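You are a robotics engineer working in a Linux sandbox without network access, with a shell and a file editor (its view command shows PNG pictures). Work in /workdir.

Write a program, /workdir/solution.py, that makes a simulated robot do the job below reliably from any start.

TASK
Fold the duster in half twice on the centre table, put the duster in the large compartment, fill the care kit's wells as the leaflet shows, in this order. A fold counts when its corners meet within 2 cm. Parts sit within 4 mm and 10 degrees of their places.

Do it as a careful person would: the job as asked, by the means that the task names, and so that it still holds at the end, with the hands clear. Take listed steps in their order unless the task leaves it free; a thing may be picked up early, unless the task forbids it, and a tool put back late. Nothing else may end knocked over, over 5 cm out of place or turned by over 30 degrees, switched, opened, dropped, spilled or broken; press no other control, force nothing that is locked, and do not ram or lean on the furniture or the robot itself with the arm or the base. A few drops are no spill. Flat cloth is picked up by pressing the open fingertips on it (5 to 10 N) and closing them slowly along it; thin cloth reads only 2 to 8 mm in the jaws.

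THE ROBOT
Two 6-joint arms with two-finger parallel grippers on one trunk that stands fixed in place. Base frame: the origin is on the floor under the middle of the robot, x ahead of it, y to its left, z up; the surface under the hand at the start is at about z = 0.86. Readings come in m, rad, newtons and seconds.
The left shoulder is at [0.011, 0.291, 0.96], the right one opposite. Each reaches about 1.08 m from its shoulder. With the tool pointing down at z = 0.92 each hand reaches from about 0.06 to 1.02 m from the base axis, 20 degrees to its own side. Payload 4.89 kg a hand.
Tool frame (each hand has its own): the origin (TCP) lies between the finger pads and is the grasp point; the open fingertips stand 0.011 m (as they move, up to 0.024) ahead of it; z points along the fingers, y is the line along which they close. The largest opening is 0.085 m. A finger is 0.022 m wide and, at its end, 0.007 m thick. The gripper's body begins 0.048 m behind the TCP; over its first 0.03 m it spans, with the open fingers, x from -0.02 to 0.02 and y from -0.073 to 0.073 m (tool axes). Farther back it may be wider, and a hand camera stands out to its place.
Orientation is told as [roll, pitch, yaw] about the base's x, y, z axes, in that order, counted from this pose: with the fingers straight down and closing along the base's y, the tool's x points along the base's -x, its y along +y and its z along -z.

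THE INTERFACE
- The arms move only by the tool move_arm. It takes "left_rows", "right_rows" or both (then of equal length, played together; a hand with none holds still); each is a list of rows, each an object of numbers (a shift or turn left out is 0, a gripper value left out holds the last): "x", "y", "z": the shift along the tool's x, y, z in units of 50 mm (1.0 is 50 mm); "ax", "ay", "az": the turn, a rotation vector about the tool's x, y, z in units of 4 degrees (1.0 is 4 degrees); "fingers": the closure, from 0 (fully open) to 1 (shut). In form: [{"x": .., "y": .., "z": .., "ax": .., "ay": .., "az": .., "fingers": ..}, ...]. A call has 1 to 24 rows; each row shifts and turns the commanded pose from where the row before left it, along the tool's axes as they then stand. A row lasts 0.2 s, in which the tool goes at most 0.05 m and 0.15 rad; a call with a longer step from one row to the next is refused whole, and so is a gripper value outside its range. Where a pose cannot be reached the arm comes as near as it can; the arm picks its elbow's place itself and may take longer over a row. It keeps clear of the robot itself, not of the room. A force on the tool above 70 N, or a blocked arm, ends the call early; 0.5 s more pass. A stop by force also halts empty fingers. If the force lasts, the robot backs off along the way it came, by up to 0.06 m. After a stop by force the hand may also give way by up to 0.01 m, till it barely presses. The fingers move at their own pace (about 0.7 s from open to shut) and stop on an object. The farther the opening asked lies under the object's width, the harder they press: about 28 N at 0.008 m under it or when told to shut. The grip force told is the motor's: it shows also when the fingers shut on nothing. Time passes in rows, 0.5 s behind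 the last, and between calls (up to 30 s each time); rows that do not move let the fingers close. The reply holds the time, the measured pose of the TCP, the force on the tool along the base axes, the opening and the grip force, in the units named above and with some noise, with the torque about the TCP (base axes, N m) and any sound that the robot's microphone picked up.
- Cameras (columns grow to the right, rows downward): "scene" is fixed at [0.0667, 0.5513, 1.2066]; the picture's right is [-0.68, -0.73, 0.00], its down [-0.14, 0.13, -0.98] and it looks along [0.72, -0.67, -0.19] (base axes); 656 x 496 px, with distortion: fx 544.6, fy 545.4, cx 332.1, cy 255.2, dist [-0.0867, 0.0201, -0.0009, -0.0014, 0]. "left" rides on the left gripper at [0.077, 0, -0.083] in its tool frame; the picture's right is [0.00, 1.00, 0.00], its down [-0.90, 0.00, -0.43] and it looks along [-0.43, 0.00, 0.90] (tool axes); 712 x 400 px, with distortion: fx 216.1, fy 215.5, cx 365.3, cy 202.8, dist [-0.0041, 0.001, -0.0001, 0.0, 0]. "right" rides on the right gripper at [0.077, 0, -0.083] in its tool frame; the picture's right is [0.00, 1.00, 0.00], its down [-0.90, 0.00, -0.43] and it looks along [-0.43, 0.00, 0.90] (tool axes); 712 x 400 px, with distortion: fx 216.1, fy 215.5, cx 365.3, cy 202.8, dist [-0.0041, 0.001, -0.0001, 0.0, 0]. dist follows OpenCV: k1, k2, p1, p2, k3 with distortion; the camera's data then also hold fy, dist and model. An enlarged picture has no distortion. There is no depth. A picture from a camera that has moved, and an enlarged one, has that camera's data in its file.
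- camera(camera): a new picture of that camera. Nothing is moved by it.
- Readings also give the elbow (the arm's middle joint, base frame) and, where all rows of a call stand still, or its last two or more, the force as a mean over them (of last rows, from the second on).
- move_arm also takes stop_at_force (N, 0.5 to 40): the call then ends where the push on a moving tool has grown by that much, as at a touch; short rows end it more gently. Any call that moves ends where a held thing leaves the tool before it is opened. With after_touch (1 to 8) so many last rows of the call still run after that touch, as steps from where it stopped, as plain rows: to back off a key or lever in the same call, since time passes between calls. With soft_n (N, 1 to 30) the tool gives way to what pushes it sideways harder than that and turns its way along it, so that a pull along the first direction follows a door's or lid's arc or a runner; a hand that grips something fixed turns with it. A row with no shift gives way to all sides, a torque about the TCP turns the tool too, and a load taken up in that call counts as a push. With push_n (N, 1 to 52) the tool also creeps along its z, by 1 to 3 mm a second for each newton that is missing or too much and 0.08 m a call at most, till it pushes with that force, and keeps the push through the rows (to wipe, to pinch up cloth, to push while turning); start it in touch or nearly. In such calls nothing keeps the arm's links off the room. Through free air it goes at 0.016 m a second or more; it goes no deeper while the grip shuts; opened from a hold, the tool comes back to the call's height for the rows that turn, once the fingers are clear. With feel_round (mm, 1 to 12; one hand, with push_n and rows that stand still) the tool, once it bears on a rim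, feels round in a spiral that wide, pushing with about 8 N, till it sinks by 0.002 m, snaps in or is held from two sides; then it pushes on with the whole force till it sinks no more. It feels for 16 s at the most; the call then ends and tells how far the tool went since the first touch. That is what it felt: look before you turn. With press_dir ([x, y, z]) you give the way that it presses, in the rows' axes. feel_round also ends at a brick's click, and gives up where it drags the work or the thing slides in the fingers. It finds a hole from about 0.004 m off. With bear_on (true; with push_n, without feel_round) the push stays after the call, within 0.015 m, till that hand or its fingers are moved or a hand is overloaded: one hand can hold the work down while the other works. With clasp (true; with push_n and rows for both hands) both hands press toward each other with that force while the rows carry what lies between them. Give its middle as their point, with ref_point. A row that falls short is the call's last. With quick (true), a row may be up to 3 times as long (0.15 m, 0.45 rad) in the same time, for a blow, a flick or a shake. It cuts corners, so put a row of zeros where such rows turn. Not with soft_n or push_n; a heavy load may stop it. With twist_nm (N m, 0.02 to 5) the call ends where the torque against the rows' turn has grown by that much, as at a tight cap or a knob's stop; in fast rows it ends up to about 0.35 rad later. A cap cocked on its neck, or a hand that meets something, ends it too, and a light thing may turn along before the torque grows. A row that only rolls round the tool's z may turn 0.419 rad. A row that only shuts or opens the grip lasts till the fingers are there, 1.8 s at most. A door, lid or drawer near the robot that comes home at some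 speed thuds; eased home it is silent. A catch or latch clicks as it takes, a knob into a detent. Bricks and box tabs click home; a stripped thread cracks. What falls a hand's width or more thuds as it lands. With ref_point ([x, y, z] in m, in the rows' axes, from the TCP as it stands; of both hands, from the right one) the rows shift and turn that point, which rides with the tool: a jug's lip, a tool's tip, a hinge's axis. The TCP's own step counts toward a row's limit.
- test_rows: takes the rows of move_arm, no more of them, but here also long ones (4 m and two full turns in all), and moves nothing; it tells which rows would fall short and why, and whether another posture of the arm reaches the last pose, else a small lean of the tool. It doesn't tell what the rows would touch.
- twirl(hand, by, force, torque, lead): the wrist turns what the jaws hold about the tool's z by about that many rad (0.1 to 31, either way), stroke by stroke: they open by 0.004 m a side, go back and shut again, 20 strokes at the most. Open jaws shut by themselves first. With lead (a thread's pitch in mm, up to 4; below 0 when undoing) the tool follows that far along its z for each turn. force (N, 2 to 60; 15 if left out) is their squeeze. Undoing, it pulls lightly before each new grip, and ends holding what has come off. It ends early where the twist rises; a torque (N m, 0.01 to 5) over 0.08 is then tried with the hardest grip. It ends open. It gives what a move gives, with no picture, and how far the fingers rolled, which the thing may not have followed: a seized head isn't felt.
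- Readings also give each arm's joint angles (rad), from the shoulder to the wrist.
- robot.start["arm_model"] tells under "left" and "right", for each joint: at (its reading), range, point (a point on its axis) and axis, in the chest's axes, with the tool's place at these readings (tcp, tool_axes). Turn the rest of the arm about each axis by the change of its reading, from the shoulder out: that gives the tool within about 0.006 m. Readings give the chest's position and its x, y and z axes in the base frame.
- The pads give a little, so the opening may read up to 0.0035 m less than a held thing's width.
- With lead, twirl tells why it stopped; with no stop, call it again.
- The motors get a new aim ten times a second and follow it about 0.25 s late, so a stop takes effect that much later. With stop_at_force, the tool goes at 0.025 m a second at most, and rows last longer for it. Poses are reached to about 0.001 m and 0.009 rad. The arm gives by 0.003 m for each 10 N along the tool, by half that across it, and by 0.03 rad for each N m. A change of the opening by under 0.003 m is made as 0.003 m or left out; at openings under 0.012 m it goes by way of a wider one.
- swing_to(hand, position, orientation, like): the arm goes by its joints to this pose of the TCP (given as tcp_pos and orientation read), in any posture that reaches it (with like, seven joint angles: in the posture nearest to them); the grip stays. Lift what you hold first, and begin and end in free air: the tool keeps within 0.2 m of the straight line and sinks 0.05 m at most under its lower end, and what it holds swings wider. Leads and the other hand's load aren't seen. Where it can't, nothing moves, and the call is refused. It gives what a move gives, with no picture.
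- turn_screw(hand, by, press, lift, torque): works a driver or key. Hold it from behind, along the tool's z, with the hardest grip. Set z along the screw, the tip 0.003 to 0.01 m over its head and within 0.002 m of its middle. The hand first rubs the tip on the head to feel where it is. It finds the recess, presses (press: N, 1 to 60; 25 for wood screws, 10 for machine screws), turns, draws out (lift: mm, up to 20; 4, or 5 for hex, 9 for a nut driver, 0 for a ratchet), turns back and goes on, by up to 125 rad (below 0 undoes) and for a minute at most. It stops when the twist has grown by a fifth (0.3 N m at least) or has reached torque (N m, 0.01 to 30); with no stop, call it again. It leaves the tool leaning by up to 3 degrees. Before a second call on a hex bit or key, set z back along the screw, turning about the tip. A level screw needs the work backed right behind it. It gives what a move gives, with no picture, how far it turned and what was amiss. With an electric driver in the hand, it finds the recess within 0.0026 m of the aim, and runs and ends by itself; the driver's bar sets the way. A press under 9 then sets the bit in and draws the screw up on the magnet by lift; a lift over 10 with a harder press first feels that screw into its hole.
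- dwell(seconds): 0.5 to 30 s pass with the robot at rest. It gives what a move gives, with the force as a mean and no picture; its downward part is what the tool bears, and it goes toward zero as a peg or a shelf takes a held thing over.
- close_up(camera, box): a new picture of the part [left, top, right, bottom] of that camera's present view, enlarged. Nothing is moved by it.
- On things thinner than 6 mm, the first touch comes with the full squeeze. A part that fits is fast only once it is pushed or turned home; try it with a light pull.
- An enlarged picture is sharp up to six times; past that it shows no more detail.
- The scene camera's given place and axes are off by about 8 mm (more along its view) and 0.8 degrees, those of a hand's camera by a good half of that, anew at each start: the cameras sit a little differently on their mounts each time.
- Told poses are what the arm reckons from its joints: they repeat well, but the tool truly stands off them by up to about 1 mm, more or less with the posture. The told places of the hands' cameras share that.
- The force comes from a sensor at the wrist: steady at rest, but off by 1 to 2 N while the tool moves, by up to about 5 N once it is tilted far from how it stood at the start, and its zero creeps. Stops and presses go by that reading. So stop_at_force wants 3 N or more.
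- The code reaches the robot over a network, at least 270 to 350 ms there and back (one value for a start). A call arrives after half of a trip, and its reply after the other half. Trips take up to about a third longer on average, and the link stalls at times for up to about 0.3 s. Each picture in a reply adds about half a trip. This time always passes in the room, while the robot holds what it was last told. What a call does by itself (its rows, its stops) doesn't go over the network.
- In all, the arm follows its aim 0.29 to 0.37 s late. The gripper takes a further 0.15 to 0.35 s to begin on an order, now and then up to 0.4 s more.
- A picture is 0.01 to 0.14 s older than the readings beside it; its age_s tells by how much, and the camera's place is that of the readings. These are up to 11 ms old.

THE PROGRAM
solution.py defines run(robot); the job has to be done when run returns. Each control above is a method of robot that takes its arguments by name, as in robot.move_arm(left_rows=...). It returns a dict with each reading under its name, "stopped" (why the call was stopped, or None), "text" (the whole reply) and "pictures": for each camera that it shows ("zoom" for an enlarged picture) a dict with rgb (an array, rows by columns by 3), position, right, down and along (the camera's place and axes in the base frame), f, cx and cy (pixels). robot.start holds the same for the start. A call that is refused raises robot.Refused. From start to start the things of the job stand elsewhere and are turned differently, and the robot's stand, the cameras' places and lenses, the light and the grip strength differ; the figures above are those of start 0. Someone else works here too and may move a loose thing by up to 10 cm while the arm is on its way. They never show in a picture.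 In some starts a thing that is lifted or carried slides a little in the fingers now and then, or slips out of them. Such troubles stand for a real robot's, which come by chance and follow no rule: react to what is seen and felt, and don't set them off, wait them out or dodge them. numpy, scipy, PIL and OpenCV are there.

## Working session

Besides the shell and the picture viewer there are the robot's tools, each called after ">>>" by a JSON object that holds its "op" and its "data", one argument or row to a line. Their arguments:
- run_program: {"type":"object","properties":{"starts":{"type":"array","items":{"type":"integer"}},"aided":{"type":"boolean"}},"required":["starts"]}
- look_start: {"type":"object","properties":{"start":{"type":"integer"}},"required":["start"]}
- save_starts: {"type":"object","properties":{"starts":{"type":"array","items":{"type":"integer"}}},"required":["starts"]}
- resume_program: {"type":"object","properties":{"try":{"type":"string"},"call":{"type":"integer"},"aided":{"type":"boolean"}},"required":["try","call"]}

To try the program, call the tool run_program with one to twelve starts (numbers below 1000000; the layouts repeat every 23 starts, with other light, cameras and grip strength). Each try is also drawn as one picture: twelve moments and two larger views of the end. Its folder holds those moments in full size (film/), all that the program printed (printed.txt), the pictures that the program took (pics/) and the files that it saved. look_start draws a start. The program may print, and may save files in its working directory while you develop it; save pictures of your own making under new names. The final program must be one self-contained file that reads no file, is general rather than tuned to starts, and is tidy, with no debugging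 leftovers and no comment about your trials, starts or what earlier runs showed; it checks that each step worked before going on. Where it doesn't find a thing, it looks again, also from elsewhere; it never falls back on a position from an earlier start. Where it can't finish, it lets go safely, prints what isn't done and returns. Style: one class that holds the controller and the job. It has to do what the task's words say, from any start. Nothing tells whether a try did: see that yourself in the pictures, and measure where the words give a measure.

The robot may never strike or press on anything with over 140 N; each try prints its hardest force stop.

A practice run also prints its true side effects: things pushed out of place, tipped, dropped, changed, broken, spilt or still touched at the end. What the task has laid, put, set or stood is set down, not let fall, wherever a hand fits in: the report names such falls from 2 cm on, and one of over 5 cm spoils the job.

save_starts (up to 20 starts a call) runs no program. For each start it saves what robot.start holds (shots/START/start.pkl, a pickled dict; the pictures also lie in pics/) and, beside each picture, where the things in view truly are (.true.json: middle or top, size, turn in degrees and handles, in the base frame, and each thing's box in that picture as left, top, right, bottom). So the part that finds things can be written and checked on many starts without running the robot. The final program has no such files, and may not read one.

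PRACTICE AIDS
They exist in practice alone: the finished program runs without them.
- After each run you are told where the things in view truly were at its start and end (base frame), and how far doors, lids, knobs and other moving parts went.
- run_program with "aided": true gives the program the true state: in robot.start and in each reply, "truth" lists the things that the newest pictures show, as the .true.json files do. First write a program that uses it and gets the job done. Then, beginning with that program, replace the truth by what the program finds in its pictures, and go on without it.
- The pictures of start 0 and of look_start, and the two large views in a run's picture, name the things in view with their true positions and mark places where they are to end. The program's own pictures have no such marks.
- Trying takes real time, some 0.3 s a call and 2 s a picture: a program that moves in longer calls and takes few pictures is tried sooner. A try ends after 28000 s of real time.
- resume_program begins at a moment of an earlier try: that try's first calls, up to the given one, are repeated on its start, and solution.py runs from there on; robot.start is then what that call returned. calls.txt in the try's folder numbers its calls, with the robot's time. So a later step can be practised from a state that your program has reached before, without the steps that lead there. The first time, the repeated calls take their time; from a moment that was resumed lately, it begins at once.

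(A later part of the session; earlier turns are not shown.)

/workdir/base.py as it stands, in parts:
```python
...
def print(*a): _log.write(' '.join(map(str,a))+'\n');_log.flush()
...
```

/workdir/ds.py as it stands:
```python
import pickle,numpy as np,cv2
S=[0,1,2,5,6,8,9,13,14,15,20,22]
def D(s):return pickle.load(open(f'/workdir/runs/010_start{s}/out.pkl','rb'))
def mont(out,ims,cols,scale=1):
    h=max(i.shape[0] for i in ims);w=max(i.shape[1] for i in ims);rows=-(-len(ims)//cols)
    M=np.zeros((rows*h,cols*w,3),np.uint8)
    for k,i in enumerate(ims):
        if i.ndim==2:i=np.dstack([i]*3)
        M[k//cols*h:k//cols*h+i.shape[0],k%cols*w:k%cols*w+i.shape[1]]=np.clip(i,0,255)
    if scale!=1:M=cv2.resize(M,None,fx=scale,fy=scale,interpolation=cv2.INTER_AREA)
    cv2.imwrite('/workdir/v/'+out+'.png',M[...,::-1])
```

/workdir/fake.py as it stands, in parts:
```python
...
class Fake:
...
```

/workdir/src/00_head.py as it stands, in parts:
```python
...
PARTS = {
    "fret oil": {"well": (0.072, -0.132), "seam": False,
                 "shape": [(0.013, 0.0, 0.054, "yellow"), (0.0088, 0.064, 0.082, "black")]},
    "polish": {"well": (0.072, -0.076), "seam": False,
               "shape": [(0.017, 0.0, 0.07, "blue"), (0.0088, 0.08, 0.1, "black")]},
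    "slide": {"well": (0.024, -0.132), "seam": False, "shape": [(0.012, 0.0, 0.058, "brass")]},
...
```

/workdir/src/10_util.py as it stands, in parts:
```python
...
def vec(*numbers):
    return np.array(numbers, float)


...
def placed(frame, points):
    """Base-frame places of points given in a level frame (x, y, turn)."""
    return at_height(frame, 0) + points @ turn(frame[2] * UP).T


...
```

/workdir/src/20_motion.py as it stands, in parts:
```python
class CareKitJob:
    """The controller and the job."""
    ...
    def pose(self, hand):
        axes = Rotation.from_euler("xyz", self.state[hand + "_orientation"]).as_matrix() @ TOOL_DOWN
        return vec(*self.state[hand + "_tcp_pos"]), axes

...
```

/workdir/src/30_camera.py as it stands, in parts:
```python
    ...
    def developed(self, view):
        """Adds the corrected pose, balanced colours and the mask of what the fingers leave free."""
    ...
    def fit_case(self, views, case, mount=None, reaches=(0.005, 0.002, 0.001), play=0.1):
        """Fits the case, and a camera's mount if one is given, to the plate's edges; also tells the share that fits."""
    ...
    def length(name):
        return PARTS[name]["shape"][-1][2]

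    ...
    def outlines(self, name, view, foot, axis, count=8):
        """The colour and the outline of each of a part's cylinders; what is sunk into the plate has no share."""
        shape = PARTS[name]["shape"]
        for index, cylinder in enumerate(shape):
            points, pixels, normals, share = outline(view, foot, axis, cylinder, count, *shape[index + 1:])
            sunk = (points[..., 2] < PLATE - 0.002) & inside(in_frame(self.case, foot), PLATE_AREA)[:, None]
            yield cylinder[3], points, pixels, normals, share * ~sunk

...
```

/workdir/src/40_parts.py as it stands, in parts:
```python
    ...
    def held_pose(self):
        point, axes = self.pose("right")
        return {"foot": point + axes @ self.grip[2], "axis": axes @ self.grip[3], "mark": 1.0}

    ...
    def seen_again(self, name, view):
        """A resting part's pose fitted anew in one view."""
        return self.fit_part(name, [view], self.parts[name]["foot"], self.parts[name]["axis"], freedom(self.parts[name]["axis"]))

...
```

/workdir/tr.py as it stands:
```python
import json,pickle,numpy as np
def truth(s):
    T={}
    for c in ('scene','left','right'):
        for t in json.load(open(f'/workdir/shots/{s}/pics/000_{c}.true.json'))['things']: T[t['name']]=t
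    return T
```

>>> {"op": "run_program", "data": {
  "starts": [0,1,6,22,9,14,2,13],
  "aided": true
}}

```text
start 0: the program ran to its end; ended at 902 s after 486 calls; force stops 0; side effects: none; picture: runs/013_start0/film.png
truly, at the start (base frame, m): duster middle [0.785, 0.208, 0.88], its own corners [[0.81, 0.099, 0.861], [0.827, 0.204, 0.861], [0.791, 0.311, 0.861], [0.749, 0.122, 0.868]], 21% lying open; centre table top [1.015, 0.1, 0.86], turned 90.0 degrees; large compartment top [0.779, -0.161, 0.875], turned -90.0 degrees; polish bottle middle [0.607, -0.033, 0.92], turned 64.0 degrees; fret oil bottle middle [0.626, -0.224, 0.911], turned 81.0 degrees; dusting brush middle [0.584, -0.189, 0.896], turned 15.0 degrees; guitar slide middle [0.687, 0.051, 0.872], turned 0.0 degrees; bridge pin tube middle [0.629, -0.179, 0.895], turned 129.0 degrees; lube stick middle [0.574, -0.296, 0.869], turned 86.0 degrees; pick tin middle [0.633, -0.353, 0.887], turned -90.0 degrees; wax pot middle [0.606, -0.437, 0.888], turned -54.0 degrees; packing work board middle [0.745, -0.22, 0.865], turned -90.0 degrees; care kit case middle [0.779, -0.22, 0.883], turned -90.0 degrees
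truly, at the end (base frame, m): duster middle [0.785, 0.208, 0.88], its own corners [[0.81, 0.099, 0.861], [0.827, 0.204, 0.861], [0.791, 0.311, 0.861], [0.749, 0.122, 0.868]], 21% lying open; centre table top [1.015, 0.1, 0.86], turned 90.0 degrees; large compartment top [0.779, -0.161, 0.875], turned -90.0 degrees; polish bottle middle [0.85, -0.296, 0.925], turned 34.0 degrees; fret oil bottle middle [0.85, -0.352, 0.916], turned 41.0 degrees; dusting brush middle [0.804, -0.296, 0.911], turned 6.0 degrees; guitar slide middle [0.804, -0.365, 0.902], turned -58.0 degrees; bridge pin tube middle [0.754, -0.296, 0.9], turned 119.0 degrees; lube stick middle [0.754, -0.351, 0.898], turned 146.0 degrees; pick tin middle [0.707, -0.296, 0.892], turned -116.0 degrees; wax pot middle [0.711, -0.352, 0.897], turned -99.0 degrees; care kit case middle [0.779, -0.22, 0.883], turned -90.0 degrees; packing work board middle [0.745, -0.22, 0.865], turned -90.0 degrees
truly, parts that move: guitar high e string slides from 0 (shut) to 4 (open) mm: -0 at the start, -0 to -0 on the way, -0 at the end

start 1: the program ran to its end; ended at 908 s after 470 calls; force stops 0; side effects: none; picture: runs/013_start1/film.png
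truly, at the start (base frame, m): duster middle [0.804, 0.313, 0.881], its own corners [[0.822, 0.203, 0.861], [0.844, 0.301, 0.861], [0.805, 0.427, 0.861], [0.772, 0.229, 0.878]], 21% lying open; centre table top [1.115, 0.15, 0.86], turned 90.0 degrees; large compartment top [0.879, -0.111, 0.875], turned -90.0 degrees; polish bottle middle [0.716, -0.038, 0.92], turned -173.0 degrees; fret oil bottle middle [0.788, 0.099, 0.873], turned 1.0 degrees; dusting brush middle [0.712, -0.09, 0.906], turned -180.0 degrees; guitar slide middle [0.707, -0.165, 0.899], turned 19.0 degrees; bridge pin tube middle [0.739, -0.255, 0.895], turned -163.0 degrees; lube stick middle [0.662, -0.124, 0.869], turned 92.0 degrees; pick tin middle [0.681, -0.344, 0.882], turned 60.0 degrees; wax pot middle [0.749, -0.421, 0.875], turned -177.0 degrees; packing work board middle [0.845, -0.17, 0.865], turned -90.0 degrees
truly, at the end (base frame, m): duster middle [0.804, 0.313, 0.881], its own corners [[0.822, 0.203, 0.861], [0.844, 0.301, 0.861], [0.805, 0.427, 0.861], [0.772, 0.229, 0.878]], 21% lying open; centre table top [1.115, 0.15, 0.86], turned 90.0 degrees; large compartment top [0.879, -0.111, 0.875], turned -90.0 degrees; polish bottle middle [0.951, -0.245, 0.925], turned 127.0 degrees; fret oil bottle middle [0.959, -0.301, 0.918], turned 46.0 degrees; dusting brush middle [0.85, -0.362, 0.906], turned -167.0 degrees; guitar slide middle [0.916, -0.302, 0.904], turned 80.0 degrees; bridge pin tube middle [0.739, -0.255, 0.895], turned -163.0 degrees; lube stick middle [0.662, -0.124, 0.869], turned 92.0 degrees; pick tin middle [0.681, -0.344, 0.882], turned 59.0 degrees; wax pot middle [0.749, -0.421, 0.875], turned -177.0 degrees; care kit case middle [0.879, -0.17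, 0.883], turned -90.0 degrees; packing work board middle [0.845, -0.17, 0.865], turned -90.0 degrees; guitar lead middle [1.222, -0.077, 0.876]

start 6: the program ran to its end; ended at 906 s after 479 calls; force stops 0; side effects: ck slide on the floor; picture: runs/013_start6/film.png
truly, at the start (base frame, m): duster middle [0.714, 0.224, 0.882], its own corners [[0.764, 0.128, 0.861], [0.762, 0.239, 0.861], [0.674, 0.313, 0.861], [0.706, 0.146, 0.862]], 21% lying open; centre table top [1.015, 0.1, 0.86], turned 90.0 degrees; large compartment top [0.779, -0.161, 0.875], turned -90.0 degrees; polish bottle middle [0.668, 0.07, 0.877], turned 0.0 degrees; fret oil bottle middle [0.731, -0.022, 0.911], turned 151.0 degrees; dusting brush middle [0.63, -0.081, 0.906], turned -19.0 degrees; guitar slide middle [0.697, -0.431, 0.899], turned 61.0 degrees; bridge pin tube middle [0.563, -0.162, 0.871], turned -96.0 degrees; lube stick middle [0.588, -0.114, 0.883], turned 127.0 degrees; pick tin middle [0.564, -0.355, 0.878], turned -91.0 degrees; wax pot middle [0.554, -0.23, 0.875], turned 96.0 degrees; packing work board middle [0.745, -0.22, 0.865], turned -90.0 degrees; care kit case middle [0.779, -0.22, 0.883], turned -90.0 degrees
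truly, at the end (base frame, m): duster middle [0.714, 0.224, 0.882], its own corners [[0.764, 0.128, 0.861], [0.762, 0.239, 0.861], [0.674, 0.313, 0.861], [0.706, 0.146, 0.862]], 21% lying open; centre table top [1.015, 0.1, 0.86], turned 90.0 degrees; large compartment top [0.779, -0.161, 0.875], turned -90.0 degrees; polish bottle middle [0.85, -0.297, 0.925], turned -176.0 degrees; fret oil bottle middle [0.851, -0.353, 0.916], turned 141.0 degrees; dusting brush middle [0.63, -0.081, 0.906], turned -19.0 degrees; guitar slide middle [0.397, -1.242, 0.012], turned -110.0 degrees; bridge pin tube middle [0.563, -0.162, 0.871], turned -96.0 degrees; lube stick middle [0.588, -0.114, 0.883], turned 127.0 degrees; pick tin middle [0.564, -0.355, 0.878], turned -91.0 degrees; wax pot middle [0.554, -0.23, 0.875], turned 96.0 degrees; packing work board middle [0.745, -0.22, 0.865], turned -90.0 degrees
truly, parts that move: guitar high e string slides from 0 (shut) to 4 (open) mm: -0 at the start, -0 to -0 on the way, -0 at the end

start 22: the program ran to its end; ended at 900 s after 481 calls; force stops 0; side effects: none; picture: runs/013_start22/film.png
truly, at the start (base frame, m): duster middle [0.689, 0.229, 0.882], its own corners [[0.721, 0.125, 0.861], [0.739, 0.201, 0.861], [0.677, 0.34, 0.861], [0.655, 0.15, 0.861]], 19% lying open; centre table top [1.015, 0.15, 0.86], turned 90.0 degrees; large compartment top [0.779, -0.111, 0.875], turned -90.0 degrees; polish bottle middle [0.606, 0.039, 0.92], turned 9.0 degrees; fret oil bottle middle [0.616, -0.032, 0.911], turned 80.0 degrees; dusting brush middle [0.633, 0.093, 0.871], turned 0.0 degrees; guitar slide middle [0.584, -0.276, 0.889], turned 45.0 degrees; bridge pin tube middle [0.599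, -0.231, 0.895], turned 122.0 degrees; lube stick middle [0.574, -0.079, 0.869], turned -90.0 degrees; pick tin middle [0.58, -0.356, 0.882], turned -134.0 degrees; wax pot middle [0.706, -0.372, 0.888], turned 166.0 degrees; care kit case middle [0.779, -0.17, 0.883], turned -90.0 degrees; packing work board middle [0.745, -0.17, 0.865], turned -90.0 degrees
truly, at the end (base frame, m): duster middle [0.689, 0.229, 0.882], its own corners [[0.721, 0.125, 0.861], [0.739, 0.201, 0.861], [0.677, 0.34, 0.861], [0.655, 0.15, 0.861]], 19% lying open; centre table top [1.015, 0.15, 0.86], turned 90.0 degrees; large compartment top [0.784, -0.117, 0.875], turned -90.0 degrees; polish bottle middle [0.872, -0.281, 0.909], turned -114.0 degrees; fret oil bottle middle [0.855, -0.309, 0.916], turned 42.0 degrees; dusting brush middle [0.809, -0.252, 0.911], turned -93.0 degrees; guitar slide middle [0.808, -0.321, 0.902], turned -58.0 degrees; bridge pin tube middle [0.759, -0.251, 0.9], turned 112.0 degrees; lube stick middle [0.759, -0.309, 0.898], turned -32.0 degrees; pick tin middle [0.712, -0.251, 0.892], turned -90.0 degrees; wax pot middle [0.712, -0.309, 0.893], turned -144.0 degrees; care kit case middle [0.784, -0.176, 0.883], turned -90.0 degrees; packing work board middle [0.752, -0.17, 0.865], turned -91.0 degrees

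start 9: the program ran to its end; ended at 902 s after 466 calls; force stops 0; side effects: none; picture: runs/013_start9/film.png
truly, at the start (base frame, m): duster middle [0.776, 0.134, 0.88], its own corners [[0.8, 0.026, 0.861], [0.82, 0.114, 0.861], [0.766, 0.247, 0.861], [0.725, 0.057, 0.866]], 20% lying open; centre table top [1.015, 0.05, 0.86], turned 90.0 degrees; large compartment top [0.779, -0.211, 0.875], turned -90.0 degrees; polish bottle middle [0.681, 0.02, 0.877], turned 178.0 degrees; fret oil bottle middle [0.598, -0.391, 0.911], turned 26.0 degrees; dusting brush middle [0.634, -0.097, 0.906], turned -39.0 degrees; guitar slide middle [0.726, -0.066, 0.899], turned -161.0 degrees; bridge pin tube middle [0.716, -0.471, 0.895], turned -100.0 degrees; lube stick middle [0.568, -0.201, 0.869], turned 97.0 degrees; pick tin middle [0.581, -0.322, 0.882], turned 74.0 degrees; wax pot middle [0.674, -0.531, 0.875], turned 2.0 degrees; packing work board middle [0.745, -0.27, 0.865], turned -90.0 degrees; care kit case middle [0.779, -0.27, 0.883], turned -90.0 degrees
truly, at the end (base frame, m): duster middle [0.776, 0.134, 0.88], its own corners [[0.8, 0.026, 0.861], [0.82, 0.114, 0.861], [0.766, 0.247, 0.861], [0.725, 0.057, 0.866]], 20% lying open; centre table top [1.015, 0.05, 0.86], turned 90.0 degrees; large compartment top [0.779, -0.211, 0.875], turned -90.0 degrees; polish bottle middle [0.85, -0.346, 0.925], turned 101.0 degrees; fret oil bottle middle [0.858, -0.401, 0.917], turned 31.0 degrees; dusting brush middle [0.811, -0.364, 0.925], turned -123.0 degrees; guitar slide middle [0.815, -0.401, 0.904], turned 157.0 degrees; bridge pin tube middle [0.755, -0.345, 0.9], turned -90.0 degrees; lube stick middle [0.754, -0.401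, 0.898], turned 69.0 degrees; pick tin middle [0.706, -0.345, 0.892], turned 33.0 degrees; wax pot middle [0.707, -0.402, 0.893], turned 79.0 degrees; care kit case middle [0.779, -0.27, 0.883], turned -90.0 degrees; packing work board middle [0.745, -0.27, 0.865], turned -90.0 degrees; guitar lead middle [1.122, -0.177, 0.876]
truly, parts that move: guitar high e string slides from 0 (shut) to 4 (open) mm: -0 at the start, -0 to -0 on the way, -0 at the end

start 14: the program ran to its end; ended at 901 s after 482 calls; force stops 0; side effects: ck wax is still touched; picture: runs/013_start14/film.png
truly, at the start (base frame, m): duster middle [0.717, 0.29, 0.882], its own corners [[0.744, 0.181, 0.861], [0.764, 0.294, 0.861], [0.689, 0.392, 0.861], [0.705, 0.203, 0.866]], 19% lying open; centre table top [1.065, 0.2, 0.86], turned 90.0 degrees; large compartment top [0.829, -0.061, 0.875], turned -90.0 degrees; polish bottle middle [0.683, 0.076, 0.92], turned -90.0 degrees; fret oil bottle middle [0.76, 0.144, 0.873], turned 5.0 degrees; dusting brush middle [0.653, -0.046, 0.906], turned 82.0 degrees; guitar slide middle [0.683, -0.093, 0.899], turned -90.0 degrees; bridge pin tube middle [0.683, -0.146, 0.895], turned -90.0 degrees; lube stick middle [0.664, 0.007, 0.893], turned 167.0 degrees; pick tin middle [0.61, -0.298, 0.878], turned 87.0 degrees; wax pot middle [0.777, -0.316, 0.888], turned -88.0 degrees; packing work board middle [0.795, -0.12, 0.865], turned -90.0 degrees; care kit case middle [0.829, -0.12, 0.883], turned -90.0 degrees
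truly, at the end (base frame, m): duster middle [0.717, 0.29, 0.882], its own corners [[0.744, 0.181, 0.861], [0.764, 0.294, 0.861], [0.689, 0.392, 0.861], [0.705, 0.203, 0.866]], 19% lying open; centre table top [1.065, 0.2, 0.86], turned 90.0 degrees; large compartment top [0.829, -0.061, 0.875], turned -90.0 degrees; polish bottle middle [0.683, -0.23, 0.92], turned -72.0 degrees; fret oil bottle middle [0.9, -0.252, 0.916], turned -168.0 degrees; dusting brush middle [0.876, -0.244, 0.9], turned -3.0 degrees; guitar slide middle [0.848, -0.235, 0.901], turned 9.0 degrees; bridge pin tube middle [0.805, -0.197, 0.9], turned -100.0 degrees; lube stick middle [0.805, -0.253, 0.898], turned 147.0 degrees; pick tin middle [0.61, -0.298, 0.878], turned 87.0 degrees; wax pot middle [0.756, -0.253, 0.916], turned -28.0 degrees; care kit case middle [0.829, -0.12, 0.883], turned -90.0 degrees; packing work board middle [0.795, -0.12, 0.865], turned -90.0 degrees
truly, parts that move: guitar high e string slides from 0 (shut) to 4 (open) mm: -0 at the start, -0 to -0 on the way, -0 at the end

start 2: the program ran to its end; ended at 911 s after 502 calls; force stops 0; side effects: ck slide on the floor; picture: runs/013_start2/film.png
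truly, at the start (base frame, m): duster middle [0.811, 0.141, 0.88], its own corners [[0.809, 0.025, 0.861], [0.847, 0.121, 0.861], [0.81, 0.247, 0.861], [0.766, 0.063, 0.869]], 20% lying open; centre table top [1.065, 0.05, 0.86], turned 90.0 degrees; large compartment top [0.829, -0.211, 0.875], turned -90.0 degrees; polish bottle middle [0.667, -0.4, 0.92], turned 157.0 degrees; fret oil bottle middle [0.634, -0.15, 0.901], turned -122.0 degrees; dusting brush middle [0.683, -0.189, 0.906], turned -90.0 degrees; guitar slide middle [0.673, -0.008, 0.872], turned 0.0 degrees; bridge pin tube middle [0.697, -0.265, 0.895], turned 178.0 degrees; lube stick middle [0.658, -0.247, 0.893], turned 98.0 degrees; pick tin middle [0.738, -0.531, 0.878], turned -173.0 degrees; wax pot middle [0.671, -0.528, 0.875], turned 4.0 degrees; packing work board middle [0.795, -0.27, 0.865], turned -90.0 degrees
truly, at the end (base frame, m): duster middle [0.811, 0.141, 0.88], its own corners [[0.809, 0.025, 0.861], [0.847, 0.121, 0.861], [0.81, 0.247, 0.861], [0.766, 0.063, 0.869]], 20% lying open; centre table top [1.065, 0.05, 0.86], turned 90.0 degrees; large compartment top [0.829, -0.211, 0.875], turned -90.0 degrees; polish bottle middle [0.9, -0.345, 0.925], turned 137.0 degrees; fret oil bottle middle [0.901, -0.401, 0.916], turned -142.0 degrees; dusting brush middle [0.838, -0.578, 0.871], turned 90.0 degrees; guitar slide middle [0.419, -0.096, 0.012], turned 59.0 degrees; bridge pin tube middle [0.697, -0.265, 0.895], turned 178.0 degrees; lube stick middle [0.658, -0.247, 0.893], turned 98.0 degrees; pick tin middle [0.738, -0.531, 0.878], turned -173.0 degrees; wax pot middle [0.671, -0.528, 0.875], turned 4.0 degrees; care kit case middle [0.829, -0.27, 0.883], turned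 -90.0 degrees; packing work board middle [0.795, -0.27, 0.865], turned -90.0 degrees
truly, parts that move: guitar high e string slides from 0 (shut) to 4 (open) mm: -0 at the start, -0 to -0 on the way, -0 at the end

start 13: the program ran to its end; ended at 901 s after 483 calls; force stops 0; side effects: ck wax is still touched; picture: runs/013_start13/film.png
truly, at the start (base frame, m): duster middle [0.822, 0.185, 0.88], its own corners [[0.86, 0.074, 0.861], [0.867, 0.189, 0.861], [0.826, 0.291, 0.861], [0.777, 0.105, 0.861]], 22% lying open; centre table top [1.065, 0.1, 0.86], turned 90.0 degrees; large compartment top [0.829, -0.161, 0.875], turned -90.0 degrees; polish bottle middle [0.651, 0.081, 0.877], turned 180.0 degrees; fret oil bottle middle [0.649, -0.058, 0.911], turned -129.0 degrees; dusting brush middle [0.668, -0.161, 0.906], turned 139.0 degrees; guitar slide middle [0.679, -0.306, 0.899], turned -125.0 degrees; bridge pin tube middle [0.685, -0.454, 0.885], turned -68.0 degrees; lube stick middle [0.622, -0.252, 0.869], turned 87.0 degrees; pick tin middle [0.667, -0.396, 0.887], turned -136.0 degrees; wax pot middle [0.768, -0.486, 0.875], turned 178.0 degrees
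truly, at the end (base frame, m): duster middle [0.822, 0.185, 0.88], its own corners [[0.86, 0.074, 0.861], [0.867, 0.189, 0.861], [0.826, 0.291, 0.861], [0.777, 0.105, 0.861]], 22% lying open; centre table top [1.065, 0.1, 0.86], turned 90.0 degrees; large compartment top [0.829, -0.161, 0.875], turned -90.0 degrees; polish bottle middle [0.9, -0.295, 0.925], turned 24.0 degrees; fret oil bottle middle [0.91, -0.352, 0.918], turned -145.0 degrees; dusting brush middle [0.852, -0.252, 0.902], turned -38.0 degrees; guitar slide middle [0.866, -0.351, 0.904], turned -23.0 degrees; bridge pin tube middle [0.805, -0.296, 0.9], turned -57.0 degrees; lube stick middle [0.805, -0.352, 0.898], turned 11.0 degrees; pick tin middle [0.667, -0.396, 0.887], turned -136.0 degrees; wax pot middle [0.671, -0.486, 0.89], turned -31.0 degrees; care kit case middle [0.829, -0.22, 0.883], turned -90.0 degrees; packing work board middle [0.795, -0.22, 0.865], turned -90.0 degrees
truly, parts that move: guitar high e string slides from 0 (shut) to 4 (open) mm: -0 at the start, -0 to -0 on the way, -0 at the end
```

```bash
cd /workdir; for s in 0; do echo == $s; grep -v -E ' search ' runs/013_start$s/log.txt | cut -c1-175 | head -42; done
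```

```text
== 0
  30 case [0.78, -0.22, -0.002] [-0.182, 0.114, -0.222, 0.222] [0.002, -0.0, -0.001, -0.007, -0.006, -0.001] [183.0, 177.0, 169.0]
  65 inspected lube stick 0.584 0.598 err [0.5, -0.4, 0.4] tilt 90/90
  83 inspected lube stick 0.486 0.493 err [41.7, 104.3, 19.3] tilt 90/29
  88 approach fret oil True 0.191 lean 0.0 True 0.434 0.002 err [2.2, 0.8, 0.0] tilt 0/0
 104 held fret oil 0.282 0.321 True same err [2.9, 0.0, 0.4] tilt 0/0 best err [-3.0, 0.0, -6.9] tilt 0/13
 104 sight fret oil 0.928 [0.227, 0.041]
 113 lower [0.274, 0.015, -0.401] [-0.4, 0.0, 1.0]
 121 sits fret oil 1 0.736 0.867 [-0.181, 0.331, 0.0] 1.0
 124 approach polish True 0.332 lean 0.0 True 0.368 0.001 err [2.4, 0.6, 0.0] tilt 0/0
 141 held polish 0.161 0.307 True same err [2.6, -1.4, -0.5] tilt 0/0 best err [3.2, -1.6, -9.4] tilt 0/36
 147 held polish 0.239 0.437 True same err [-2.0, -3.1, -8.6] tilt 37/6 best err [-1.1, -4.4, -23.4] tilt 37/21
 151 held polish 0.25 0.362 True same err [21.4, -0.5, -10.9] tilt 34/90 best err [19.1, -0.4, -6.9] tilt 34/83
 157 held polish 0.296 0.375 True same err [21.7, -0.2, -11.2] tilt 33/90 best err [17.5, -0.0, -6.5] tilt 33/82
 162 held polish 0.227 0.372 True same err [20.8, 0.1, -11.1] tilt 33/90 best err [13.9, 0.3, -5.2] tilt 33/81
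 167 held polish 0.355 0.457 True same err [-1.6, -2.6, -14.5] tilt 48/1 best err [-0.4, -1.3, -9.6] tilt 48/7
 172 lower [-0.0, 0.6, -3.2] [-0.5, -1.7, -1.0]
 180 approach polish True 0.328 lean 0.0 True 0.25 0.003 err [-16.0, -28.1, 33.0] tilt 90/0
 190 TROUBLE the polish is not in the fingers: 0.0239
 206 sits fret oil 2 0.505 1.7 [0.075, 0.488, 0.001] 1.0
 206 sits polish 2 0.015 1.8 [0.291, -0.098, 0.003] 1.0
 206 sits slide 2 0.149 1.3 [0.644, 0.753, 0.048] 0.998
 206 sits brush 2 0.042 2.4 [0.625, 0.558, 0.002] 1.0
 206 sits lube stick 2 0.006 1.282 [0.724, 0.343, 0.029] 0.999
 206 sits pin tube 2 0.0 1.279 [-0.359, 0.993, 0.001] 1.0
 206 sits wax pot 2 0.127 1.163 [0.304, -0.183, 0.033] 0.998
 206 sits pick tin 2 0.0 1.16 [-0.031, 0.355, 0.037] 0.998
 261 inspected lube stick 0.605 0.578 err [0.4, -0.3, 0.6] tilt 90/89
 279 inspected lube stick 0.5 0.421 err [43.1, 105.1, 18.0] tilt 90/34
 285 approach polish False 0.296 lean 0.785 True 0.411 0.002 err [1.6, -0.1, -0.0] tilt 90/90
 302 held polish 0.199 0.436 True same err [-0.2, 0.0, 0.9] tilt 0/0 best err [7.9, -2.9, -1.9] tilt 0/1
 304 held polish 0.359 0.399 True same err [7.3, -2.7, -2.2] tilt 1/0 best err [15.3, -5.7, -5.8] tilt 1/8
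 313 lower [0.1, -0.5, -1.7] [-1.7, -3.3, 3.5]
 320 approach polish True 0.326 lean 0.0 True 0.281 0.001 err [7.8, -2.0, -0.0] tilt 0/0
 338 held polish 0.103 0.399 True same err [6.9, -4.4, 0.4] tilt 0/0 best err [18.1, -10.8, -4.1] tilt 0/38
 343 held polish 0.21 0.581 True same err [9.0, -12.0, -14.5] tilt 35/6 best err [-1.0, 1.0, -3.9] tilt 35/33
 348 held polish 0.317 0.333 True same err [0.6, -0.3, -5.0] tilt 3/0 best err [5.5, -0.4, -7.2] tilt 3/5
 348 sight polish 0.889 [0.209, 0.571]
 354 lower [0.5, 0.4, -2.3] [2.0, 0.6, 0.2]
 361 sits polish 1 0.734 0.859 [-0.359, 0.417, 0.0] 1.0
 366 approach slide False 0.763 lean 0.908 True 0.88 0.002 err [1.0, 0.5, -0.0] tilt 90/90
 383 held slide 0.207 0.262 True same err [-0.1, -1.0, 1.1] tilt 0/0 best err [11.7, 3.3, -1.2] tilt 0/18
 390 lower [0.077, -0.028, 0.743] [0.3, -2.6, 3.4]
```

```bash
cd /workdir; cat > rp.py <<'E'
# replay of dumped views
import sys,time,pickle,glob
sys.path.insert(0,'/workdir')
def log(*a):pass
exec(''.join(open(f).read() for f in sorted(glob.glob('/workdir/src/[0-8]*.py'))))
from ds import mont
import fake
TN=dict(zip(PARTS,['fret oil bottle','polish bottle','guitar slide','dusting brush','lube stick','bridge pin tube','wax pot','pick tin']))
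CareKitJob.err=lambda *a:''
def recs(run):
    f=open('/workdir/runs/%s/views.pkl'%run,'rb')
    while True:
        try:yield pickle.load(f)
        except (EOFError,pickle.UnpicklingError):return
_F=fake.Fake(0)
def load(r):
    j=CareKitJob(_F);j.__dict__.update(pickle.loads(pickle.dumps(r['job'])));j.state=dict(r['state']);v=dict(r['view']);v['rgb']=cv2.imdecode(v.pop('png'),1)
    return j,j.developed(v)
def tr(r,name):
    return next((t for t in r['truth'] or [] if t['name']==TN.get(name,name)),None)
def draw(j,n,v,p,im,col=(255,0,255)):
    for c,pts,pix,nn,sh in j.outlines(n,v,p['foot'][None],p['axis'][None],16):
        for q,w in zip(pix[0],sh[0]):
            if w>0 and np.abs(q).max()<2000:cv2.circle(im,tuple(np.round(q).astype(int).tolist()),2,col,-1)
    return im
def text(im,s):cv2.putText(im,s,(4,20),0,0.7,(255,255,0),2);return im
E
cat > tmp/b.py <<'E'
from rp import *
ims=[]
for s in (0,22):
  last=None
  for r in recs('013_start%d'%s):
    if r['by'][0]=='put' and last!='put':
        j,v=load(r);n=[n for n in PARTS if n not in j.parts][0];im=v['rgb'].copy();im[v['free']<1]//=2
        ims.append(text(draw(j,n,v,j.held_pose(),im),'%d %d %s'%(s,r['t'],n)))
    last=r['by'][0]
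mont('a',ims[:12],4,0.5)
E
PYTHONPATH=.:$PYTHONPATH python3 tmp/b.py
```

```text
(no output)
```

View /workdir/v/a.png

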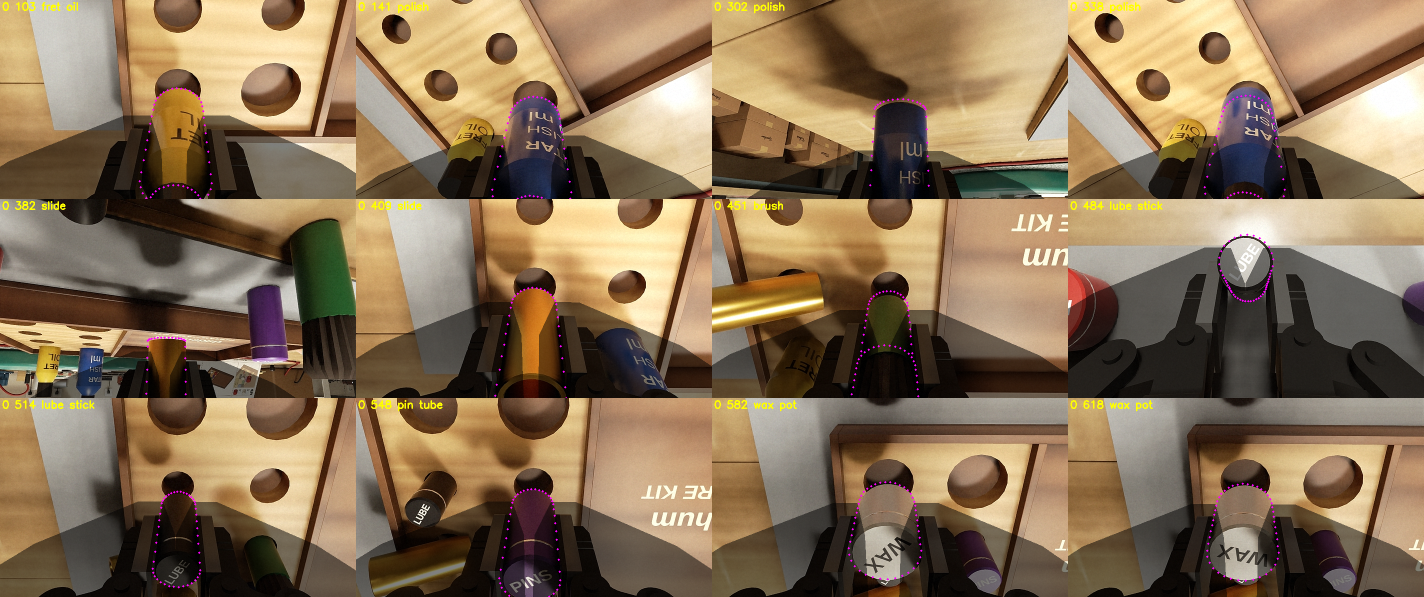

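```bash
cd /workdir; cat > tmp/b.py <<'E'
from rp import *
for s in (0,1,2,6,9,13,14,22):
  last=None;o=[]
  for r in recs('013_start%d'%s):
    if r['by'][0]=='put' and last!='put':
        j,v=load(r);n=[n for n in PARTS if n not in j.parts][0];t=tr(r,n);h=j.held_pose()
        if t:
            e=(vec(*t['centre'])-h['foot']-h['axis']*j.length(n)/2)@j.pose('right')[1]*1000;dt=t['tilt']-np.degrees(np.arccos(h['axis'][2]))
            o.append('.' if np.abs(e).max()<4 and abs(dt)<4 else ' [%d %s %s %.0f] '%(r['t'],n[:3],np.round(e).astype(int).tolist(),dt))
    last=r['by'][0]
  print(s,''.join(o),open('runs/013_start%d/log.txt'%s).read().count('left the tool'))
E
PYTHONPATH=.:$PYTHONPATH python3 tmp/b.py;  awk '$1>=395 && $1<=440' runs/013_start0/log.txt | cut -c1-170
```

```text
0 ... [338 pol [8, 0, 1] -0] ......... 0
1 ....... [725 bru [5, 0, -2] 8]  1
2 .. [710 sli [431, 252, 935] 90]  [843 sli [429, 480, 886] -0]  1
6 ...... 0
9 ........... 0
13 .... [274 sli [0, 0, 1] 5] ......... 0
14 .............. 2
22 ............ 0
 397 approach slide True 0.172 lean 0.0 True 0.567 0.002 err [2.3, -0.3, 0.0] tilt 0/0
 409 held slide 0.18 0.417 True same err [1.6, -0.6, -0.4] tilt 0/0 best err [11.0, -0.3, -38.6] tilt 0/33
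 413 held slide 0.393 0.419 True same err [-1.6, 11.6, -38.1] tilt 33/0 best err [0.5, -0.4, -53.9] tilt 33/38
 413 sight slide 0.983 [-0.398, -0.688]
 423 lower [-0.0, -0.3, -2.9] [0.3, 1.8, -1.1]
 429 sits slide 1 0.442 1.0 [2.0, 0.3, -0.0] 1.0
 433 approach brush True 0.182 lean 0.0 True 0.402 0.002 err [0.2, -0.2, -0.2] tilt 0/0
```

```bash
cd /workdir; for s in 1 2 14; do echo == $s; grep -B3 'left the tool' runs/013_start$s/log.txt | grep -v -E ' (search|sits) ' | cut -c1-165; done; grep -h TROUBLE runs/013_*/log.txt | cut -c6-60 | sort | uniq -c
```

```text
== 1
 361 approach slide True 0.162 lean 0.0 True 0.417 0.002 err [2.2, 0.3, 0.0] tilt 0/0
 379 held slide 0.16 0.339 True same err [2.2, -0.2, 0.3] tilt 0/0 best err [5.9, -0.3, -18.9] tilt 0/12
 384 TROUBLE the arm was stopped: stopped in row 18 (right hand): the held thing left the tool; the commanded pose is now the measured one
== 2
 168 lower [0.354, 0.356, 0.0] [0.5, 0.1, 0.8]
 180 approach slide False 0.595 lean 0.785 True 0.787 0.001 err [0.0, 0.7, -0.0] tilt 90/90
 194 TROUBLE the arm was stopped: stopped in row 5 (right hand): the held thing left the tool; the commanded pose is now the measured one
== 14
 135 lower [-0.0, -0.1, 1.7] [-0.3, 0.5, 0.3]
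 145 approach polish True 0.331 lean 0.0 True 0.557 0.0 err [1.2, -0.3, 0.0] tilt 0/0
 160 TROUBLE the arm was stopped: stopped in row 14 (right hand): the held thing left the tool; the commanded pose is now the measured one
--
 347 held polish 0.556 0.652 True same err [-0.1, -0.7, -0.8] tilt 0/0 best err [-0.1, -1.1, 2.2] tilt 0/2
 356 lower [0.775, 0.324, -0.614] [0.3, 0.2, -1.2]
 363 approach polish True 0.307 lean 0.0 True 0.637 0.002 err [1.2, -1.4, -0.0] tilt 0/0
 377 TROUBLE the arm was stopped: stopped in row 10 (right hand): the held thing left the tool; the commanded pose is now the measured one
      1 TROUBLE no way to move the brush
      1 TROUBLE the arm was stopped: stopped in row 10 (right h
      1 TROUBLE the arm was stopped: stopped in row 14 (right h
      1 TROUBLE the arm was stopped: stopped in row 18 (right h
      1 TROUBLE the arm was stopped: stopped in row 5 (right ha
      1 TROUBLE the brush is not in the fingers: 0.0109
      1 TROUBLE the fret oil was not found
      1 TROUBLE the polish is not in the fingers: 0.0239
      1 TROUBLE the slide could not be seen clearly
      1 TROUBLE the slide is not in the fingers: 0.0145
      4 TROUBLE the slide was not found
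```

```bash
cd /workdir; cat > tmp/b.py <<'E'
from rp import *
ims=[]
for s,t0,n in ((1,384,'slide'),(2,194,'slide'),(14,160,'polish'),(14,377,'polish')):
  R=list(recs('013_start%d'%s));b=[r for r in R if r['t']<t0][-1];a=[r for r in R if r['t']>t0][:4]
  print(s,n,b['t'],tr(b,n)['centre'],[(round(r['t']),tr(r,n)['centre'],tr(r,n)['tilt']) for r in a if tr(r,n)][:2])
  print('   ',' '.join(l.strip() for l in open('runs/013_start%d/calls.txt'%s) if t0-16<float(l.split()[1])<t0+4))
  for r in (b,a[0]):ims.append(text(load(r)[1]['rgb'].copy(),'%d %d'%(s,r['t'])))
mont('a',ims,4,0.5)
E
PYTHONPATH=.:$PYTHONPATH python3 tmp/b.py
```

```text
1 slide 378.7 [0.901, -0.301, 0.944] [(394, [0.89, -0.315, 0.902], 71), (398, [0.89, -0.315, 0.902], 71)]
    202 368.4 s move_arm 203 369.6 s move_arm 204 370.8 s move_arm 205 373.2 s move_arm 206 374.5 s dwell 207 378.7 s move_arm 208 379.0 s close_up 209 383.9 s move_arm 210 386.0 s move_arm 211 387.6 s move_arm
2 slide 180.5 [0.673, -0.008, 0.872] [(203, [0.419, -0.096, 0.012], 90), (208, [0.419, -0.096, 0.012], 90)]
    98 180.5 s move_arm 99 180.8 s camera 100 181.3 s close_up 101 183.1 s move_arm 102 185.6 s move_arm 103 186.7 s move_arm 104 187.7 s move_arm 105 188.8 s move_arm 106 191.2 s move_arm 107 192.5 s dwell 108 194.2 s move_arm 109 196.0 s move_arm 110 197.9 s move_arm
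14 polish 145.3 [0.683, 0.076, 0.92] [(167, [0.887, -0.13, 0.898], 82), (172, [0.887, -0.13, 0.898], 82)]
    81 145.3 s move_arm 82 145.7 s camera 83 146.2 s close_up 84 148.0 s move_arm 85 151.7 s move_arm 86 152.8 s move_arm 87 154.9 s move_arm 88 156.2 s dwell 89 159.9 s move_arm 90 161.9 s move_arm 91 163.2 s move_arm
14 polish 363.2 [0.839, -0.422, 0.91] [(384, [0.761, -0.365, 0.91], 0), (389, [0.761, -0.365, 0.91], 0)]
    188 363.2 s move_arm 189 363.5 s camera 190 364.1 s close_up 191 366.0 s move_arm 192 369.7 s move_arm 193 370.9 s move_arm 194 373.2 s move_arm 195 374.6 s dwell 196 377.4 s move_arm 197 379.3 s move_arm 198 380.4 s move_arm
```

View /workdir/v/a.png

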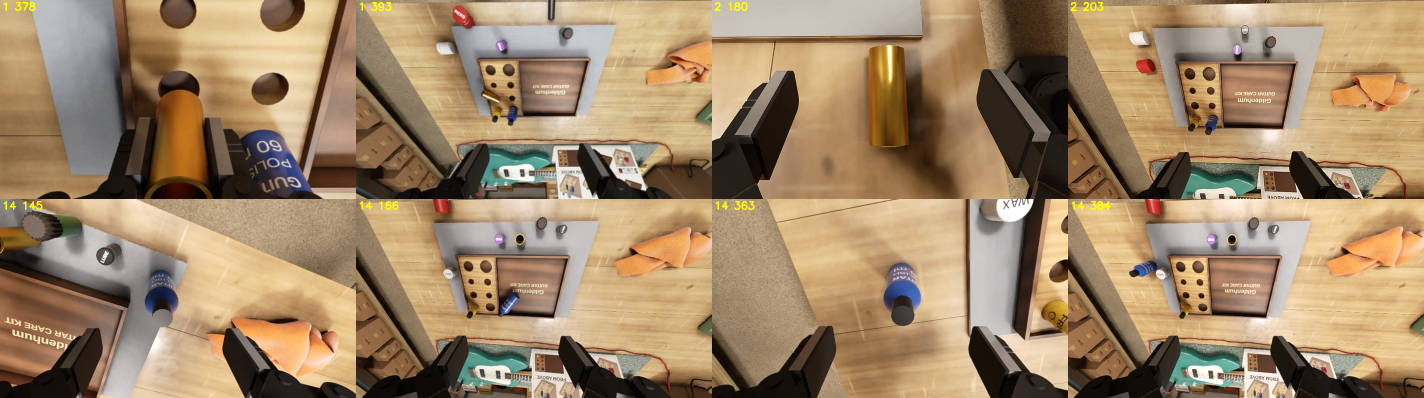

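```bash
cd /workdir; cat runs/013_*/log.txt | grep -c ' feel '; cat runs/013_*/log.txt | grep -c ' sight '; cat > tmp/b.py <<'E'
from rp import *
rows=[]
for s in (0,1,2,6,9,13,14,22):
  R=list(recs('013_start%d'%s));first=None;seen=set();o=[]
  for i,r in enumerate(R):
    if r['by'][0]=='put' and R[i-1]['by'][0]=='approach':
        j,v=load(r);n=[n for n in PARTS if n not in j.parts][0];t=tr(r,n);h=j.held_pose();a=R[i-1];c=tr(r,'care kit case')
        if not t or not c or h['axis'][2]<.999 or a['job']['parts'][n]['axis'][2]<.999 or j.pose('right')[1][2,2]>-.9:continue
        case,fit=j.fit_case([v],j.case,reaches=(0.004, 0.002, 0.001), play=0.004)
        tc=vec(*c['centre'][:2],np.radians(c['yaw']+90));w=vec(*PARTS[n]['well'],0);we=placed(case,w)-placed(vec(*tc[:2],case[2]),w)
        ax=j.pose('right')[1];e=(h['foot']-t['centre']-we)*[1,1,0]@ax*1000
        ja,va=load(a);d=(ja.parts[n]['foot']-ja.seen_again(n,va)['foot'])@va['tool'][1][:,0]*1000
        rows.append((list(PARTS).index(n),e[0],e[1],e[0]+d))
rows=np.array(rows);rows=rows[np.abs(rows[:,1])<4]
for k,n in enumerate(PARTS):
    x=rows[rows[:,0]==k];print(n,len(x),'appr x,y, survey x',np.round(x[:,1:].mean(0),1),np.round(x[:,1:].std(0),1))
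for w in(0,.3,.5,.7,1):e=rows[:,1]*(1-w)+rows[:,3]*w;print(w,e.mean().round(2),np.sqrt((e**2).mean()).round(2))
E
PYTHONPATH=.:$PYTHONPATH python3 tmp/b.py
```

```text
4
46Traceback (most recent call last):
  File "/workdir/tmp/b.py", line 8, in <module>
    if not t or not c or h['axis'][2]<.999 or a['job']['parts'][n]['axis'][2]<.999 or j.pose('right')[1][2,2]>-.9:continue
                                              ~~~~~~~~~~~~~~~~~^^^
KeyError: 'slide'
```

```bash
cd /workdir; sed -i "s/if not t or not c or h/if not t or not c or n not in a['job']['parts'] or h/" tmp/b.py; PYTHONPATH=.:$PYTHONPATH python3 tmp/b.py
```

```text
fret oil 8 appr x,y, survey x [-0.2 -0.   0.7] [1.1 0.5 0.6]
polish 6 appr x,y, survey x [-1.  -0.2  0.4] [0.9 0.9 1. ]
slide 10 appr x,y, survey x [0.1 0.3 0.8] [1.1 0.6 1.7]
brush 8 appr x,y, survey x [0.7 0.4 0.5] [0.7 0.6 0.8]
lube stick 5 appr x,y, survey x [-0.2  0.1  0.9] [0.7 0.7 0.9]
pin tube 5 appr x,y, survey x [-0.3  0.5  0.4] [0.4 0.9 0.2]
wax pot 5 appr x,y, survey x [0.1 0.3 0.6] [0.5 0.8 0.9]
pick tin 1 appr x,y, survey x [-1.   0.3  0.1] [0. 0. 0.]
0 -0.09 0.97
0.3 0.12 0.89
0.5 0.26 0.92
0.7 0.41 1.01
1 0.62 1.24
```

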